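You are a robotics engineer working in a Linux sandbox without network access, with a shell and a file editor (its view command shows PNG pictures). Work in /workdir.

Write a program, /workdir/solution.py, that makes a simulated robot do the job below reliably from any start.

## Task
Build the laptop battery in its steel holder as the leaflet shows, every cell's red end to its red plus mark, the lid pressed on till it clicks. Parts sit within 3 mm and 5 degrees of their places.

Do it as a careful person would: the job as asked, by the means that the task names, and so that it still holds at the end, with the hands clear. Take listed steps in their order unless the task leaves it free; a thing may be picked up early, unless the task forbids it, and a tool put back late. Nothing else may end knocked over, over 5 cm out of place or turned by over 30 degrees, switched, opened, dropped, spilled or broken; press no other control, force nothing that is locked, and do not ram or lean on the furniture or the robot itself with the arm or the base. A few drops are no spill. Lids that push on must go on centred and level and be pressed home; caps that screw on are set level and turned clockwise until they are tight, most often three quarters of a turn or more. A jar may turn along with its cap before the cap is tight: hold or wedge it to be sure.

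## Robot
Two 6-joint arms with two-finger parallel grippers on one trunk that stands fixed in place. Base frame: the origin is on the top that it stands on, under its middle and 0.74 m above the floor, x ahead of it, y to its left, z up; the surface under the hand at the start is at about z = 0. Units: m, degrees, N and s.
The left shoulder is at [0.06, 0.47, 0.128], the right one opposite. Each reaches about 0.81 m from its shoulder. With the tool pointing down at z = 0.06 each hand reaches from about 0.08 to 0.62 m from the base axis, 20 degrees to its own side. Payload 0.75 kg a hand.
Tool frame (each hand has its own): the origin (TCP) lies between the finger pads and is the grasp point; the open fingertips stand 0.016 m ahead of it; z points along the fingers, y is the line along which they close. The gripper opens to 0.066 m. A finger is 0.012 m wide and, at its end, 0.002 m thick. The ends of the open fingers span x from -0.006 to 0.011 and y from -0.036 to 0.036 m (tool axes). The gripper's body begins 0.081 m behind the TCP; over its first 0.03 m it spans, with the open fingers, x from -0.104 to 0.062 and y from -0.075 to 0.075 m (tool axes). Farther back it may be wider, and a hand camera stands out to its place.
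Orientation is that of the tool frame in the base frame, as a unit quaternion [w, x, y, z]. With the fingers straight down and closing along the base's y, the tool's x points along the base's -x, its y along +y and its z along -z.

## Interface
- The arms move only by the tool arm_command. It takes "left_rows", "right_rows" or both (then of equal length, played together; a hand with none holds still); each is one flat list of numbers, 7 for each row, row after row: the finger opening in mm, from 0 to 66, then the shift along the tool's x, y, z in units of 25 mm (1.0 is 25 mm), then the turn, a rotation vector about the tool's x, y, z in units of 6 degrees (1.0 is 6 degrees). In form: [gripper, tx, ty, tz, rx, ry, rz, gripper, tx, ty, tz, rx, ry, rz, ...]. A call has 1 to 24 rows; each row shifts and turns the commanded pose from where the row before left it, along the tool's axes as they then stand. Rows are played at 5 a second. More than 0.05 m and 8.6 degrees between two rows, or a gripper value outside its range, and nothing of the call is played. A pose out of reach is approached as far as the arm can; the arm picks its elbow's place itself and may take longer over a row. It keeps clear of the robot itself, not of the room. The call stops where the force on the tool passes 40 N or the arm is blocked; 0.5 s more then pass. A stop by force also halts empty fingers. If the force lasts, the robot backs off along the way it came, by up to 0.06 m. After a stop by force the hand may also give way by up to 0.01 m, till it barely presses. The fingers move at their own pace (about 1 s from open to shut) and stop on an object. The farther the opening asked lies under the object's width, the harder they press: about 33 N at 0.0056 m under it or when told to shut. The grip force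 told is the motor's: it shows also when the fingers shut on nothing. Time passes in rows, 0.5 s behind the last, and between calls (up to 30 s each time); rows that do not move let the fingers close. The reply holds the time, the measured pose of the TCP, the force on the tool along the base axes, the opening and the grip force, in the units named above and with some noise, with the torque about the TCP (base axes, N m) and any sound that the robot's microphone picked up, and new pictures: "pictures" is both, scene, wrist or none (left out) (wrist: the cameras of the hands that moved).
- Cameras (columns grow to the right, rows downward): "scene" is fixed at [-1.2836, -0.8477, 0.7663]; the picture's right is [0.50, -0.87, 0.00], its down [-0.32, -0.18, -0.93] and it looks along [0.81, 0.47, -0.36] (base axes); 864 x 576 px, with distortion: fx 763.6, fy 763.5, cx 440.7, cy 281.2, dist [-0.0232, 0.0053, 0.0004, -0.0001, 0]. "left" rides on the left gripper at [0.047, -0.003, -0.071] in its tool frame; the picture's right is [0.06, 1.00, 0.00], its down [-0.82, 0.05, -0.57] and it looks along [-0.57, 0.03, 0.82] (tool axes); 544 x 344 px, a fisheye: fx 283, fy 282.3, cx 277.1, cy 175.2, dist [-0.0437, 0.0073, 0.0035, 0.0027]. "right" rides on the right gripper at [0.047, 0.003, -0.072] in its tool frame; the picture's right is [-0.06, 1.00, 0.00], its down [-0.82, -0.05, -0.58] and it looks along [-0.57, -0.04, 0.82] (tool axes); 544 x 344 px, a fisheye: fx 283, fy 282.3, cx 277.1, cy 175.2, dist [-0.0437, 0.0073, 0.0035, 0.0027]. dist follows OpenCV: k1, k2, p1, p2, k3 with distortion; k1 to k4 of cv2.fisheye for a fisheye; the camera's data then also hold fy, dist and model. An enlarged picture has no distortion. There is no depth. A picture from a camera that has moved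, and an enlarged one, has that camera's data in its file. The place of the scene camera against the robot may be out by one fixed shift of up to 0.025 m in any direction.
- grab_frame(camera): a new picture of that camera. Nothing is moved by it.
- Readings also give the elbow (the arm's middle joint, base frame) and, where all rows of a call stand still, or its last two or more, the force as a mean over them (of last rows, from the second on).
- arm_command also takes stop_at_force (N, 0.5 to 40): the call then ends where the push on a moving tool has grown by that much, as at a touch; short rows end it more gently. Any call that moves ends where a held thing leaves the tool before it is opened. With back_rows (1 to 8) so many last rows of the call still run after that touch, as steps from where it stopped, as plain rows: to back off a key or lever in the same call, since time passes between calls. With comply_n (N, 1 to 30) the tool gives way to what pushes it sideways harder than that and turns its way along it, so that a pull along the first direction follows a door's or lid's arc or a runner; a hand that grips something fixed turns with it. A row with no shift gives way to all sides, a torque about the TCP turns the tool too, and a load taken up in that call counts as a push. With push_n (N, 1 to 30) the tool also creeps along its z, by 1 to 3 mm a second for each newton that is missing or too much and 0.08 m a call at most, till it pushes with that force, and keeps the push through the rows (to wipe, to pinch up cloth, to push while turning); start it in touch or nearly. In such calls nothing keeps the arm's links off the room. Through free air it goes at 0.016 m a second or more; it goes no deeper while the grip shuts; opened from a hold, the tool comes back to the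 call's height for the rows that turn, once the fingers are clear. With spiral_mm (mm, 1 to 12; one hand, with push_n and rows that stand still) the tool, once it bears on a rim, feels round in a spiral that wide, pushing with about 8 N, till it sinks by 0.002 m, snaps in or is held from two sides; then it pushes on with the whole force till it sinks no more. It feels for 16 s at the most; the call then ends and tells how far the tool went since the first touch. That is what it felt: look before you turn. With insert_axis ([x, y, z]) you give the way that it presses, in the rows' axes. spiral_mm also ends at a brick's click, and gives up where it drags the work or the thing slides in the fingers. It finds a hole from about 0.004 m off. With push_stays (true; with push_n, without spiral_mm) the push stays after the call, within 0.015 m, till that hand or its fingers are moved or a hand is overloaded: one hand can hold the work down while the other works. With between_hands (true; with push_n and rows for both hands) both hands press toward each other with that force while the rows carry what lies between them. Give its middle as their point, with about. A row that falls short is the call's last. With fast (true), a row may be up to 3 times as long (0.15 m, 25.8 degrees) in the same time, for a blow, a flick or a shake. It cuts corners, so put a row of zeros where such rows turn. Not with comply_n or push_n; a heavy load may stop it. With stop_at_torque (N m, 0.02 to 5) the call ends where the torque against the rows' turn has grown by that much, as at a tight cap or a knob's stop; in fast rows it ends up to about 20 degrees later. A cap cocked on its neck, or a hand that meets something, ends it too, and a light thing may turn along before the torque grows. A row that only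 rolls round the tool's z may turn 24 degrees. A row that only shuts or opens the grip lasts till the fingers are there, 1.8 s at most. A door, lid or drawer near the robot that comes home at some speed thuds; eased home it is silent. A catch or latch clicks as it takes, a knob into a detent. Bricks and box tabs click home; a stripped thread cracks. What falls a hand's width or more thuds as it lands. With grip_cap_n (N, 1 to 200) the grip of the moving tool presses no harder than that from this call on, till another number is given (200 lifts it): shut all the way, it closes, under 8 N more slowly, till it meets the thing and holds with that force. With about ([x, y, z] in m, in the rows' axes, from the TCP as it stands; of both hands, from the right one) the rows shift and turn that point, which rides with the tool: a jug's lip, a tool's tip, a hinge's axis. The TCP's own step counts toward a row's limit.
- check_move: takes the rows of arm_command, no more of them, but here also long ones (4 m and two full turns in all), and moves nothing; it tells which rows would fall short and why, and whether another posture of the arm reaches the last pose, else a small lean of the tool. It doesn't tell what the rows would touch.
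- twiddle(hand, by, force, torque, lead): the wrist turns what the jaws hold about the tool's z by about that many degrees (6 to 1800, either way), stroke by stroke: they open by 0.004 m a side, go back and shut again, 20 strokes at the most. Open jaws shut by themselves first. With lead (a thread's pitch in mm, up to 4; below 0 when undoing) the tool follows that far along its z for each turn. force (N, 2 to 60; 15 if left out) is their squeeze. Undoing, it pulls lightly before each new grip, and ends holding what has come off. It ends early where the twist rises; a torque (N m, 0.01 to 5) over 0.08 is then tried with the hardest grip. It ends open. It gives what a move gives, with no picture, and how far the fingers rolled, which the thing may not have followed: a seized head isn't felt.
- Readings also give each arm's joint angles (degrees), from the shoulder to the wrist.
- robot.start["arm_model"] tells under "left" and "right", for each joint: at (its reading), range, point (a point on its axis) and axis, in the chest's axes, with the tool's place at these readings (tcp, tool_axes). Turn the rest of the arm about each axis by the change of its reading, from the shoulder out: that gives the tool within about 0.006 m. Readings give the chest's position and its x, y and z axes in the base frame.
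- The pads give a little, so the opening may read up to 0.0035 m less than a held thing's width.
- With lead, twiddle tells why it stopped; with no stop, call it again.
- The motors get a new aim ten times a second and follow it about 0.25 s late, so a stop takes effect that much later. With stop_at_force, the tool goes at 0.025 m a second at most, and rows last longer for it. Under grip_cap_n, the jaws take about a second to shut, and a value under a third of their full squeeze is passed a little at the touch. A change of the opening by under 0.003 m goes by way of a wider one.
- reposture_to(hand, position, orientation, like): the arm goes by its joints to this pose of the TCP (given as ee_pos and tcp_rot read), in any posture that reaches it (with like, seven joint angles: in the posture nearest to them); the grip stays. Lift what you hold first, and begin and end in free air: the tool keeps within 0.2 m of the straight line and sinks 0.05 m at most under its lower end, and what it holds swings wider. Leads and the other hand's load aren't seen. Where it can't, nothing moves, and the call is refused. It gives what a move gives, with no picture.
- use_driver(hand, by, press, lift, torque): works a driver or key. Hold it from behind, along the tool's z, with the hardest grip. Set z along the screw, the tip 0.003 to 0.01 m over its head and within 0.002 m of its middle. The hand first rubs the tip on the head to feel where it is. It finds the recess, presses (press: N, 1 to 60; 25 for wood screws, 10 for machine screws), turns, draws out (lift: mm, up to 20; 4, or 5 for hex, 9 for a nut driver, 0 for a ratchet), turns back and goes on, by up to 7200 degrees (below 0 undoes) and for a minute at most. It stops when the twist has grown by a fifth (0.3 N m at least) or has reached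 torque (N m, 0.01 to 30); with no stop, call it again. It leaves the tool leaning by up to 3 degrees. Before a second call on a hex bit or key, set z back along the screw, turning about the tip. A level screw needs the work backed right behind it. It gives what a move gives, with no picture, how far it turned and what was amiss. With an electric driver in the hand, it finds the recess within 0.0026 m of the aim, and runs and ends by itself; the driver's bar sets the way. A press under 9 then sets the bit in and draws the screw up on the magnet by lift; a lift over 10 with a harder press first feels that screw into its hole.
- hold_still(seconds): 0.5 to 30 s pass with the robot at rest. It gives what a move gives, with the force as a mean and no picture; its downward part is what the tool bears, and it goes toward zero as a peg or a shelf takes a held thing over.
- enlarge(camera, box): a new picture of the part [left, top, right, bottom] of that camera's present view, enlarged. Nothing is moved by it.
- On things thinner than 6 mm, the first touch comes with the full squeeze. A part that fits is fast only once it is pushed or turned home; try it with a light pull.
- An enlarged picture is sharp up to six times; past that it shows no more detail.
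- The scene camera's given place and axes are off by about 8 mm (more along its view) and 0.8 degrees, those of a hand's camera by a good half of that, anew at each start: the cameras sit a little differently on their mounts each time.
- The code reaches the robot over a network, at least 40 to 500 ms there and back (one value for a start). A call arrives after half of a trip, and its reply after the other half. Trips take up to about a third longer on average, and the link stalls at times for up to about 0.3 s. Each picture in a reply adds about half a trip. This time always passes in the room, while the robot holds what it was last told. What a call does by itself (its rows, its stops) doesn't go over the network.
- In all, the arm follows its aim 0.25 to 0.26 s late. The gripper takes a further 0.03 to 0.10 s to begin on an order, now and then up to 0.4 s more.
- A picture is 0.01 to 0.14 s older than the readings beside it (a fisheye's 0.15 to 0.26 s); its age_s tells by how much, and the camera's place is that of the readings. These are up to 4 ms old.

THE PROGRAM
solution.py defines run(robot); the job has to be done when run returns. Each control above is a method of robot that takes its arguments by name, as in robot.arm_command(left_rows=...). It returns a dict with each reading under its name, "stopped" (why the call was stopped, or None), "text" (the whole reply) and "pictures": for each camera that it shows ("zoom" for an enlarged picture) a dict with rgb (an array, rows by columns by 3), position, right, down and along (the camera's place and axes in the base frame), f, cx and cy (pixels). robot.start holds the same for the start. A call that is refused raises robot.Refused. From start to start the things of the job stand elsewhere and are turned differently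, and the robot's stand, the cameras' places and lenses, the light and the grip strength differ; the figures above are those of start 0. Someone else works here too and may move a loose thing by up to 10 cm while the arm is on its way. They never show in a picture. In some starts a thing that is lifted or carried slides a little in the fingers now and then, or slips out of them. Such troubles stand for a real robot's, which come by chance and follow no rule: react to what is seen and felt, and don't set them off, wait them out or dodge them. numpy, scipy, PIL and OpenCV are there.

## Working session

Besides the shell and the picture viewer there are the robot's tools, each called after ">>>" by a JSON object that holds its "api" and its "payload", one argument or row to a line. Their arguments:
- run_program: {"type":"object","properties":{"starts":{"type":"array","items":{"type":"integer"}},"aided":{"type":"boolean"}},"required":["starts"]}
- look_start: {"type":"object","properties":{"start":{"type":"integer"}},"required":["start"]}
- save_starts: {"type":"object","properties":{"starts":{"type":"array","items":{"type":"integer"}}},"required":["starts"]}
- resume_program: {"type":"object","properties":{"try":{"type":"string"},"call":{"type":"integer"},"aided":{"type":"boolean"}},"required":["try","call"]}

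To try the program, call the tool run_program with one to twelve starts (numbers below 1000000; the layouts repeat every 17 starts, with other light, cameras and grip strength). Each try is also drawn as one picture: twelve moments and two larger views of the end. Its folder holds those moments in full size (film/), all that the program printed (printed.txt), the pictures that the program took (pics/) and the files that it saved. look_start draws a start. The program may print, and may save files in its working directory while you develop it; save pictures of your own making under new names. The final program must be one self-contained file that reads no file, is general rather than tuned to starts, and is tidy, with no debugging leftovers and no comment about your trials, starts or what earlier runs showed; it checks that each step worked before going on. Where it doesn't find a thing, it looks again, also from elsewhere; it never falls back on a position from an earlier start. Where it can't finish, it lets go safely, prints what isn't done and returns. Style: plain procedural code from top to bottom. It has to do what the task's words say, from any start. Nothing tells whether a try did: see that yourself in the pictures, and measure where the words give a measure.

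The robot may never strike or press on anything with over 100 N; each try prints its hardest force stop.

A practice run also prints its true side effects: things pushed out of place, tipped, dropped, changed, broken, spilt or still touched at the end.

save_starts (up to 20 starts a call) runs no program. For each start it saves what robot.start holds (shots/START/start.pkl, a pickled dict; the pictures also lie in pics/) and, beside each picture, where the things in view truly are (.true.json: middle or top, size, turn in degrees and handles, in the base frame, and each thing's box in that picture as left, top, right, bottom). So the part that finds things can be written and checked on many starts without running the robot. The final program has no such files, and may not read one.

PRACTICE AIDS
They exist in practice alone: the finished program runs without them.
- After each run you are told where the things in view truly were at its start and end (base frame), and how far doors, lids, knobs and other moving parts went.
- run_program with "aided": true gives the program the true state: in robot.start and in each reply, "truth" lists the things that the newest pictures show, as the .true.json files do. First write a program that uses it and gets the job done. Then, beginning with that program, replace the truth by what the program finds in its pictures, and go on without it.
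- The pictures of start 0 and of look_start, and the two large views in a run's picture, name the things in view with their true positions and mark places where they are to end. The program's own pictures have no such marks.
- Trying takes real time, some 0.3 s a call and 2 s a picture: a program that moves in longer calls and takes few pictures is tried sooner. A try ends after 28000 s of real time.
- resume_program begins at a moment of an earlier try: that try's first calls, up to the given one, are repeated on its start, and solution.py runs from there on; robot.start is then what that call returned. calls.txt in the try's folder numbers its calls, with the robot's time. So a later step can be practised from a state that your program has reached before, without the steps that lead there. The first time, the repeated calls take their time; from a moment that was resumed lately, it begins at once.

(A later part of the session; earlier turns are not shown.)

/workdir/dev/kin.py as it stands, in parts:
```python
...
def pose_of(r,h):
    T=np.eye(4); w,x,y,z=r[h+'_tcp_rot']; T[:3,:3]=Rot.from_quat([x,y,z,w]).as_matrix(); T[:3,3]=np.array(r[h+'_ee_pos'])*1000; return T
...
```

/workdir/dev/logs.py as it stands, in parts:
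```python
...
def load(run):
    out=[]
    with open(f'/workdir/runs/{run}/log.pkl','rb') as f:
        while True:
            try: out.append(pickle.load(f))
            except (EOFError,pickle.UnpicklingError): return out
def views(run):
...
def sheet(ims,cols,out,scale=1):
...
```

View /workdir/pics/m1.png

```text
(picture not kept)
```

```bash
cd /workdir/dev; cat > vis.py <<'E'
import cv2
import numpy as np
from scipy.ndimage import gaussian_filter1d, map_coordinates
from scipy.spatial import ConvexHull
from scipy.spatial.transform import Rotation as Rot

CONTRAST = {"red": (1, -0.5, -0.5), "green": (-0.8, 1, -0.2), "blue": (-1, 0, 1), "yellow": (0.5, 0.5, -1), "tan": (1, 0, -1),
            "black": (-0.33, -0.33, -0.33), "white": (0, 0.5, 0.5), "ivory": (-0.5, 0, 1), "olive": (-0.7, 0.2, -0.2), "label": (0.33, 0.33, 0.33), "steel": (0.33, 0.33, 0.33)}

def pose(x=0.0, y=0.0, z=0.0, yaw=0.0, pitch=0.0, roll=0.0):
    out = np.eye(4)
    out[:3, :3] = Rot.from_euler("ZYX", [yaw, pitch, roll], degrees=True).as_matrix()
    out[:3, 3] = x, y, z
    return out
inv = np.linalg.inv
def moved(frame, points): return np.asarray(points, float) @ frame[:3, :3].T + frame[:3, 3]
def from_twist(t):
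    out = np.eye(4); out[:3, :3] = Rot.from_rotvec(t[3:], degrees=True).as_matrix(); out[:3, 3] = t[:3]; return out
def to_twist(T): return np.r_[T[:3, 3], Rot.from_matrix(T[:3, :3]).as_rotvec(degrees=True)]
def unit(v): return v / np.linalg.norm(v, axis=-1, keepdims=True)
def camera_pose(p):
    T = np.eye(4); T[:3, :3] = Rot.from_matrix(np.c_[p["right"], p["down"], p["along"]]).as_matrix(); T[:3, 3] = 1000 * np.asarray(p["position"]); return T
def project(p, X):
    if p.get("model") == "fisheye":
        r = np.hypot(X[:, 0], X[:, 1]) + 1e-9
        a = np.arctan2(r, X[:, 2]); k = p["dist"]
        s = a * (1 + k[0] * a**2 + k[1] * a**4 + k[2] * a**6 + k[3] * a**8) / r
    else:
        s = 1 / np.maximum(X[:, 2], 1e-3)
    return np.c_[p["f"] * X[:, 0] * s + p["cx"], p.get("fy", p["f"]) * X[:, 1] * s + p["cy"]]
def rays(p, uv):
    x = (uv[:, 0] - p["cx"]) / p["f"]; y = (uv[:, 1] - p["cy"]) / p.get("fy", p["f"])
    if p.get("model") != "fisheye": return unit(np.c_[x, y, np.ones_like(x)])
    r = np.hypot(x, y) + 1e-9; a = r; k = p["dist"]
    for _ in range(8): a = r / (1 + k[0] * a**2 + k[1] * a**4 + k[2] * a**6 + k[3] * a**8)
    return np.c_[x / r * np.sin(a), y / r * np.sin(a), np.cos(a)]

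def solid(points, tint):
    points = np.array(points, float)
    hull = ConvexHull(points)
    ends, sides = [], []
    for i, others in enumerate(hull.neighbors):
        for k, j in enumerate(others):
            if i < j and hull.equations[i, :3] @ hull.equations[j, :3] < 0.9999:
                ends.append(np.delete(hull.simplices[i], k)); sides.append(hull.equations[[i, j]])
    return {"points": points, "ends": np.array(ends), "sides": np.array(sides), "planes": np.unique(hull.equations.round(6), axis=0), "tint": tint}
def box_points(xs, ys, zs): return [(x, y, z) for x in xs for y in ys for z in zs]

def cast(scene, dirs):
    depth = np.full(len(dirs), np.inf); tint = np.full(len(dirs), "", "U8")
    for T, solids in scene:
        eye = inv(T)[:3, 3]; d = dirs @ T[:3, :3]
        for s in solids:
            n = s["planes"][:, :3]; sl = d @ n.T
            sl[np.abs(sl) < 1e-9] = 1e-9
            t = -(n @ eye + s["planes"][:, 3]) / sl
            a = np.where(sl < 0, t, -np.inf).max(1); b = np.where(sl > 0, t, np.inf).min(1)
            hit = (a < b) & (a > 0) & (a < depth)
            depth[hit] = a[hit]; tint[hit] = s["tint"]
    return depth, tint

def outline(p, T, solids, others, gap=5, margin=1.5):
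    eye = np.r_[inv(T)[:3, 3], 1]; rows = []
    for i, s in enumerate(solids):
        if s["tint"] not in CONTRAST: continue
        facing = s["sides"] @ eye > 0
        for a, b in s["ends"][facing[:, 0] != facing[:, 1]]:
            A, B = moved(T, s["points"][[a, b]])
            n = int(min(150, p["f"] * np.linalg.norm(unit(A) - unit(B)) / gap + 0.7))
            rows += [(i, a, b, (k + 0.5) / n) for k in range(n)]
    if not rows: return None
    A = np.array([solids[i]["points"][a] for i, a, b, t in rows]); B = np.array([solids[i]["points"][b] for i, a, b, t in rows])
    t = np.array([r[3] for r in rows])[:, None]; P = A + t * (B - A)
    mid = np.array([s["points"].mean(0) for s in solids])[[r[0] for r in rows]]; tint = np.array([solids[r[0]]["tint"] for r in rows])
    uv = project(p, moved(T, P)); along = unit(project(p, moved(T, P + 1e-3 * (B - A))) - uv + 1e-12)
    N = np.c_[-along[:, 1], along[:, 0]]
    N *= np.sign(((project(p, moved(T, P + 1e-3 * (mid - P))) - uv) * N).sum(1))[:, None]
    h, w = p["rgb"].shape[:2]
    ok = (uv[:, 0] > 4) & (uv[:, 0] < w - 5) & (uv[:, 1] > 4) & (uv[:, 1] < h - 5) & (moved(T, P)[:, 2] > 10)
    k = np.flatnonzero(ok); scene = [(T, solids)] + others
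    dist = np.linalg.norm(moved(T, P[k]), axis=1)
    d0, _ = cast(scene, unit(moved(T, P[k])))
    _, tin = cast(scene, rays(p, uv[k] + margin * N[k])); _, tout = cast(scene, rays(p, uv[k] - margin * N[k]))
    k = k[(d0 > dist - 0.5) & (tin == tint[k]) & (tout != tint[k]) & (tout != 'finger')]
    return dict(P=P[k], N=N[k], tint=tint[k], rows=[rows[i] for i in k])

def find_edges(p, uv, N, tint, reach):
    steps = np.arange(-reach - 3, reach + 3.01, 0.5)
    img = p["rgb"].astype(np.float32)
    prof = 0
    for side in (-1.5, 0, 1.5):
        at = (uv + side * np.c_[-N[:, 1], N[:, 0]])[:, None] + steps[None, :, None] * N[:, None]
        at = at.astype(np.float32)
        prof = prof + cv2.remap(img, at[..., 0], at[..., 1], cv2.INTER_LINEAR, borderMode=cv2.BORDER_REPLICATE) / 3
    prof = (prof * np.array([CONTRAST[t] for t in tint])[:, None]).sum(2)
    g = 2 * gaussian_filter1d(prof, 1.6, axis=1, order=1, mode='nearest')[:, 5:-5]; steps = steps[5:-5]
    peak = (g[:, 1:-1] >= g[:, :-2]) & (g[:, 1:-1] > g[:, 2:])
    score = np.where(peak, g[:, 1:-1], 0) * np.exp(-0.5 * (steps[1:-1] / (0.8 * reach)) ** 2)
    k = score.argmax(1) + 1; i = np.arange(len(k))
    off = steps[k] + 0.25 * (g[i, k + 1] - g[i, k - 1]) / np.maximum(2 * g[i, k] - g[i, k - 1] - g[i, k + 1], 1e-6)
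    st = np.where(score.max(1) > 0, g[i, k], 0)
    return np.where(st > 0, off, 0), st

def fit(pics, T, solids, others, sigma, reaches=(12, 8, 5, 3, 2)):
    T0 = T; prior = np.diag(1 / np.asarray(sigma, float) ** 2)
    for reach in reaches:
        obs = []
        for p in pics:
            o = outline(p, T, solids, others)
            if o is None or not len(o['P']): continue
            uv = project(p, moved(T, o['P'])); rr = max(3, round(reach * (p['f'] / 283) ** (1 if reach > 3 else 0.5)))
            off, st = find_edges(p, uv, o['N'], o['tint'], rr)
            o.update(p=p, at=uv + off[:, None] * o['N'], w=np.clip((st - 1.0) / 3, 0, 1), rr=rr, st=st); obs.append(o)
        if not obs: return T, [], 0
        def res(T): return np.concatenate([((project(o['p'], moved(T, o['P'])) - o['at']) * o['N']).sum(1) for o in obs])
        w0 = np.concatenate([o['w'] for o in obs]); sc = np.concatenate([np.full(len(o['w']), o['rr']) for o in obs])
        for f in (1, .7, .5, .35, .25, .25):
            r = res(T); J = np.stack([(res(T @ from_twist(1e-3 * e)) - r) / 1e-3 for e in np.eye(6)], 1)
            w = w0 / (1 + (r / (f * sc)) ** 2) ** 2 / 4
            T = T @ from_twist(-np.linalg.solve(J.T @ (w[:, None] * J) + prior, J.T @ (w * r) + prior @ to_twist(inv(T0) @ T)))
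    r = res(T)
    return T, obs, np.mean((w0 > 0.2) & (np.abs(r) < 0.4 * sc))

def draw(p, T, obs, scale=1, gain=1):
    im = np.ascontiguousarray((255 * np.clip(p['rgb'] / 255 * gain, 0, 1) ** 0.8).astype(np.uint8))
    if scale != 1: im = cv2.resize(im, None, fx=scale, fy=scale, interpolation=cv2.INTER_CUBIC)
    for o in obs:
        if o['p'] is not p: continue
        uv = project(p, moved(T, o['P'])); r = ((uv - o['at']) * o['N']).sum(1)
        for q, e, w in zip(uv, r, o['w']):
            c = (0, 255, 0) if abs(e) < 0.4 * o['rr'] and w > .2 else (255, 0, 255)
            cv2.circle(im, tuple(np.round(((q + .5) * scale - .5) * 16).astype(int)), 14, c, -1, cv2.LINE_AA, 4)
    return im

def classes(rgb):
    c = cv2.GaussianBlur(rgb.astype(np.float32), (0, 0), 0.7) + 8
    a = np.log(c[..., 0] / c[..., 1]); b = np.log(c[..., 2] / c[..., 1]); lum = c.mean(2)
    grey = (np.abs(a) < 0.15) & (np.abs(b) < 0.15) & (lum > 75)
    a -= np.median(a[grey]); b -= np.median(b[grey]); lum = lum / np.median(lum[grey])
    return {"red": (a > 0.35) & (b > -0.3), "green": (a < -0.3) & (b < 0.05), "blue": (b > 0.2) & (a < -0.1), "yellow": (b < -0.45) & (a < 0.3) & (a > -0.05),
            "tan": (b < -0.13) & (b > -0.45) & (a > 0.03) & (a < 0.3), "black": (lum < 0.6) & (np.abs(a) < 0.3) & (np.abs(b) < 0.3)}

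def match(p, cam, z, solids, centre, span, yaws, tints, hide=None, step=2.5):
    """top-down template match; cam: camera pose in the table's frame"""
    g = np.arange(-span - 140, span + 140, step); X, Y = np.meshgrid(g + centre[0], g + centre[1])
    uv = project(p, moved(inv(cam), np.c_[X.ravel(), Y.ravel(), np.full(X.size, z)])).reshape(*X.shape, 2).astype(np.float32)
    cl = classes(p['rgb']); tops = [cv2.remap(cv2.GaussianBlur((cl[t] & ~hide if hide is not None else cl[t]).astype(np.float32), (0, 0), 1), uv[..., 0], uv[..., 1], cv2.INTER_LINEAR) for t in tints]
    k = np.arange(-140, 140.1, step); U, V = np.meshgrid(k, k)
    _, lab = cast([(pose(z=-1e5), solids)], unit(np.c_[U.ravel(), V.ravel(), np.full(U.size, -1e5)]))
    tm = []
    for t in tints:
        m = (lab == t).reshape(U.shape).astype(np.float32); d = cv2.GaussianBlur(m, (0, 0), 1.5) - 0.9 * cv2.GaussianBlur(m, (0, 0), 5); tm.append(d / (d * m).sum() / len(tints))
    best = (-1,)
    for yaw in yaws:
        M = cv2.getRotationMatrix2D(((len(k) - 1) / 2,) * 2, -yaw, 1)
        s = sum(cv2.matchTemplate(a, cv2.warpAffine(b, M, b.shape), cv2.TM_CCORR) for a, b in zip(tops, tm))
        i, j = np.unravel_index(s.argmax(), s.shape)
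        if s[i, j] > best[0]: best = (s[i, j], pose(X[i, j] + 140, Y[i, j] + 140, 0, yaw))
    return best
np.set_printoptions(precision=2,suppress=True,linewidth=200)
E
cat > fing.py <<'E'
from vis import *; from logs import *; from kin import pose_of
import json
def loadpic(f):
    p=json.load(open(f+'.json')); p['rgb']=cv2.imread(f+'.png')[...,::-1].copy(); return p
if __name__=='__main__':
  for s in range(0,17,2):
    d=pickle.load(open(f'../shots/{s}/start.pkl','rb'))
    for h in ('left','right'):
        p=d['pictures'][h]; M=inv(pose_of(d,h))@camera_pose(p); print(s,h,to_twist(M),p['f'],p['fy'],p['cx'],p['cy'],p['dist']*100)
E
python3 fing.py; python3 -c "
from fing import *
ims=[]
for n in ('069_zoom','080_zoom','086_zoom','068_right','079_right','085_right'):
    p=loadpic('../runs/005_start3/pics/'+n); im=(255*np.clip(p['rgb']/255*2.2,0,1)**.7).astype(np.uint8)
    for k in range(0,544,50):
        cv2.line(im,(k,0),(k,6),(255,0,0)); cv2.line(im,(0,k),(6,k),(255,0,0))
    ims.append(im)
sheet(ims,3,'m1.png')"
```

```text
0 left [ 48.38  -2.6  -71.14 -28.14 -26.43  83.64] 283.0 282.3 277.1 175.2 [-4.37  0.73  0.35  0.27]
0 right [ 46.75   2.75 -71.77 -26.91 -28.57  90.25] 283.0 282.3 277.1 175.2 [-4.37  0.73  0.35  0.27]
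2 left [ 47.54  -2.56 -71.37 -28.17 -26.48  83.66] 283.0 282.3 277.1 175.2 [-4.37  0.73  0.35  0.27]
2 right [ 48.09   2.55 -71.58 -26.86 -28.54  90.12] 283.0 282.3 277.1 175.2 [-4.37  0.73  0.35  0.27]
4 left [ 47.29  -2.46 -71.58 -28.05 -26.4   83.7 ] 283.0 282.3 277.1 175.2 [-4.37  0.73  0.35  0.27]
4 right [ 47.99   2.25 -71.28 -26.8  -28.45  90.3 ] 283.0 282.3 277.1 175.2 [-4.37  0.73  0.35  0.27]
6 left [ 47.89  -3.66 -71.26 -28.1  -26.46  83.59] 283.0 282.3 277.1 175.2 [-4.37  0.73  0.35  0.27]
6 right [ 47.36   3.37 -71.77 -26.96 -28.53  90.24] 283.0 282.3 277.1 175.2 [-4.37  0.73  0.35  0.27]
8 left [ 46.5   -3.08 -71.49 -28.09 -26.62  83.63] 283.0 282.3 277.1 175.2 [-4.37  0.73  0.35  0.27]
8 right [ 48.13   3.04 -71.8  -26.85 -28.67  90.2 ] 283.0 282.3 277.1 175.2 [-4.37  0.73  0.35  0.27]
10 left [ 48.24  -2.91 -71.76 -27.99 -26.55  83.64] 283.0 282.3 277.1 175.2 [-4.37  0.73  0.35  0.27]
10 right [ 47.21   2.99 -72.   -26.75 -28.71  90.29] 283.0 282.3 277.1 175.2 [-4.37  0.73  0.35  0.27]
12 left [ 47.03  -2.42 -71.29 -28.19 -26.53  83.48] 283.0 282.3 277.1 175.2 [-4.37  0.73  0.35  0.27]
12 right [ 48.2    2.44 -71.78 -26.96 -28.42  90.05] 283.0 282.3 277.1 175.2 [-4.37  0.73  0.35  0.27]
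14 left [ 47.51  -2.38 -71.67 -28.09 -26.33  83.71] 283.0 282.3 277.1 175.2 [-4.37  0.73  0.35  0.27]
14 right [ 47.69   2.04 -71.68 -26.92 -28.39  90.23] 283.0 282.3 277.1 175.2 [-4.37  0.73  0.35  0.27]
16 left [ 48.03  -2.81 -71.57 -28.05 -26.52  83.46] 283.0 282.3 277.1 175.2 [-4.37  0.73  0.35  0.27]
16 right [ 47.28   3.12 -71.8  -26.73 -28.55  90.2 ] 283.0 282.3 277.1 175.2 [-4.37  0.73  0.35  0.27]
```

View /workdir/pics/m1.png

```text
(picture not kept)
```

```bash
cd /workdir/dev; cat > ba.py <<'E'
from vis import *; from logs import *; from kin import pose_of
from scipy.optimize import least_squares
def ba(model, par, free, V, reaches=(6,3,2), prior=None, verbose=True):
    """V: list of dict(pics,T,others,arg,[sigma,T0]); model(par,arg)->solids"""
    for reach in reaches:
        for v in V:
            S=model(par,v.get('arg')); v['obs']=[]
            for p in v['pics']:
                o=outline(p,v['T'],S,v.get('others',[]))
                if o is None or not len(o['P']): continue
                uv=project(p,moved(v['T'],o['P'])); rr=max(3,round(reach*(p['f']/283)**(1 if reach>3 else .5)))
                off,st=find_edges(p,uv,o['N'],o['tint'],rr)
                o.update(p=p,at=uv+off[:,None]*o['N'],w=np.clip((st-1)/3,0,1),rr=rr)
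                base=np.cumsum([0]+[len(s['points']) for s in S]); R=np.array(o['rows'])
                o['ia']=(base[R[:,0].astype(int)]+R[:,1]).astype(int); o['ib']=(base[R[:,0].astype(int)]+R[:,2]).astype(int); o['t']=R[:,3:4]
                v['obs'].append(o)
        U=[v for v in V if v['obs']]
        for f in (1,.6,.4,.25,.2):
            cache={}
            def pts(k,arg):
                if (k,arg) not in cache:
                    q=dict(par)
                    if k: q[k]+=1e-3
                    cache[k,arg]=np.vstack([s['points'] for s in model(q,arg)])
                return cache[k,arg]
            def res(v,T,X): return np.concatenate([((project(o['p'],moved(T,X[o['ia']]*(1-o['t'])+X[o['ib']]*o['t']))-o['at'])*o['N']).sum(1) for o in v['obs']])
            n=len(free); H=np.zeros((n+6*len(U),)*2); g=np.zeros(len(H))
            for i,v in enumerate(U):
                X=pts(None,v.get('arg')); r=res(v,v['T'],X)
                J=np.stack([(res(v,v['T'],pts(k,v.get('arg')))-r)/1e-3 for k in free]+[(res(v,v['T']@from_twist(1e-3*e),X)-r)/1e-3 for e in np.eye(6)],1)
                w=np.concatenate([o['w'] for o in v['obs']])/(1+(r/(f*np.concatenate([np.full(len(o['w']),o['rr']) for o in v['obs']])))**2)**2
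                idx=np.r_[np.arange(n),n+6*i+np.arange(6)]
                H[np.ix_(idx,idx)]+=J.T@(w[:,None]*J); g[idx]+=J.T@(w*r)
                if 'sigma' in v:
                    k=idx[n:]; H[k,k]+=1/np.array(v['sigma'])**2; g[k]+=to_twist(inv(v['T0'])@v['T'])/np.array(v['sigma'])**2
                v['rms']=np.sqrt((w*r*r).sum()/w.sum()); v['inl']=np.mean(w>.3)
            H+=np.eye(len(H))*0.3
            d=-np.linalg.solve(H,g)
            for k,x in zip(free,d): par[k]+=x
            for i,v in enumerate(U): v['T']=v['T']@from_twist(d[n+6*i:n+6*i+6])
        for v in U:
            X=np.vstack([s['points'] for s in model(par,v.get('arg'))])
            for o in v['obs']: o['P']=X[o['ia']]*(1-o['t'])+X[o['ib']]*o['t']
    sd=np.sqrt(np.diag(inv(H)))
    if verbose:
        print(', '.join(f'{k}={par[k]:.2f}({s:.2f})' for k,s in zip(free,sd))); print('rms',np.array([v['rms'] for v in U]),'inl',np.array([v['inl'] for v in U]))
    return par
E
cat > ba_f.py <<'E'
from ba import *
def model(q,g):
    out=[]
    for s in (-1,1):
        y=g/2+q['y0']
        out.append(solid([(q['xn'],s*y,16),(q['xn'],s*(y+q['t']),16),(q['xf'],s*y,16),(q['xf'],s*(y+q['t']),16),
           (q['xn2'],s*(y+q['yi']),-8),(q['xn2'],s*(y+q['t2']),-8),(q['xf2'],s*(y+q['yi']),-8),(q['xf2'],s*(y+q['t2']),-8)],'black'))
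    return out
par=dict(y0=0,xn=6,xf=-6,t=1.5,xn2=10,xf2=-10,yi=0,t2=14)
V=[]
for s in (0,1,2,7,9,10):
    for v in views(f'008_start{s}'):
        if v['tag']=='holder' and len(v['pics'])>1:
            h=v['hand']; T=inv(camera_pose(v['pics'][0]))@pose_of(v['reading'],h); g=1000*v['reading'][h+'_opening']
            T1,obs,sc=fit(v['pics'],T,model(par,g),[],[3,3,3,.3,.3,.3],(16,10,6,4))
            V.append(dict(pics=v['pics'],T=T1,T0=T,arg=g,sigma=[2,2,2,.3,.3,.3],s=s,h=h))
ba(model,par,['y0','xn','xf','t','xn2','xf2','yi','t2'],V,(8,5,3,2,2))
for v in V: print(v['s'],v['h'],v['arg'],to_twist(inv(v['T0'])@v['T']))
sheet([draw(v['pics'][1],v['T'],v['obs']) for v in V[:6]],3,'m1.png')
E
time python3 ba_f.py
```

```text
y0=-0.17(0.02), xn=7.93(0.22), xf=-2.11(0.22), t=1.61(0.03), xn2=11.91(0.23), xf2=-11.10(0.23), yi=2.55(0.01), t2=14.53(0.09)
rms [0.33 0.19 0.29 0.23 0.23 0.28 0.2  0.2  0.31 0.2  0.19 0.28 0.21 0.31 0.25 0.34 0.43 0.16 0.21 0.21 0.29 0.21 0.2  0.32 0.19 0.19 0.36 0.33 0.28 0.3  0.21 0.21 0.35 0.21 0.21 0.27] inl [0.35 0.67 0.7  0.64 0.65 0.67 0.64 0.69 0.65 0.66 0.67 0.68 0.6  0.13 0.57 0.08 0.05 0.39 0.68 0.7  0.66 0.65 0.67 0.7  0.69 0.71 0.69 0.3  0.42 0.7  0.66 0.66 0.68 0.66 0.64 0.69]
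0 left 66.0 [-0.65  0.81  1.15  0.55 -0.24 -0.99]
0 left 66.0 [ 2.14  3.26 -7.35 -0.22 -0.1   0.14]
0 left 19.599999999999998 [ 1.52  3.42 -6.88 -0.18  0.5   0.04]
0 right 66.0 [ 1.22  1.49  1.84 -0.13 -0.26 -0.24]
0 right 66.0 [ 0.94  1.05  1.75 -0.15 -0.26 -0.2 ]
0 right 20.5 [ 0.64  1.03  2.13 -0.41 -0.04 -0.55]
1 left 66.0 [-1.13 -1.98  3.52 -0.01 -0.18  0.25]
1 left 66.0 [-1.16 -1.83  3.37  0.01 -0.19  0.27]
1 left 20.299999999999997 [-1.28 -1.83  3.43  0.01  0.1   0.5 ]
1 right 66.0 [ 0.89  1.26  3.35 -0.07 -0.25 -0.3 ]
1 right 66.0 [ 0.85  1.03  2.84 -0.1  -0.15 -0.34]
1 right 19.599999999999998 [ 0.84  1.29  3.15 -0.33  0.14 -0.58]
2 left 66.0 [ 4.32  6.44 -0.76 -0.11 -0.13  0.36]
2 left 66.0 [-1.18  3.91  5.31 -0.07 -0.03  0.  ]
2 left 20.400000000000002 [ 4.28  6.63 -0.79 -0.11  0.42  0.36]
2 right 66.0 [-3.53  0.93 -5.51  0.06  0.02 -0.1 ]
2 right 66.0 [-2.38  0.29 -7.21  0.09  0.02 -0.12]
2 right 20.400000000000002 [  8.12   0.48 -10.55   0.34   0.12  -0.13]
7 left 66.10000000000001 [ 1.22 -1.45  0.42  0.37 -0.19 -0.29]
7 left 66.10000000000001 [ 1.06 -1.78  0.12  0.36 -0.2  -0.24]
7 left 19.8 [ 0.93 -1.35 -0.31  0.65  0.22  0.13]
7 right 66.10000000000001 [-2.92  0.08 -2.93 -0.18  0.02  0.25]
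7 right 66.10000000000001 [-3.29  0.2  -3.02 -0.13 -0.02  0.16]
7 right 19.8 [-3.49  0.27 -2.7  -0.31  0.43 -0.04]
9 left 65.9 [-2.51 -4.25  0.09  0.04  0.01  0.14]
9 left 65.9 [-2.8  -3.95  0.21  0.02 -0.08  0.18]
9 left 20.299999999999997 [-2.31 -3.86 -0.24  0.05  0.62  0.53]
9 right 65.9 [ 1.07  2.45  2.79 -0.46 -0.34  1.18]
9 right 65.9 [ 2.97  0.79 -4.09 -0.17 -0.25  0.52]
9 right 20.299999999999997 [  5.22  -1.35 -11.07  -0.12   0.02  -0.42]
10 left 66.10000000000001 [-6.52 -1.35  0.84  0.13 -0.15  0.18]
10 left 66.10000000000001 [-6.46 -1.36  0.52  0.14 -0.17  0.18]
10 left 19.8 [-6.33 -1.14  0.52  0.16  0.3   0.18]
10 right 66.10000000000001 [ 3.37 -1.87 -3.5   0.16 -0.21 -0.2 ]
10 right 66.10000000000001 [ 3.12 -2.08 -3.38  0.23 -0.2  -0.31]
10 right 19.599999999999998 [ 3.22 -1.76 -3.4   0.05  0.08 -0.44]
real	0m11.460s
user	0m10.870s
sys	0m0.569s
```

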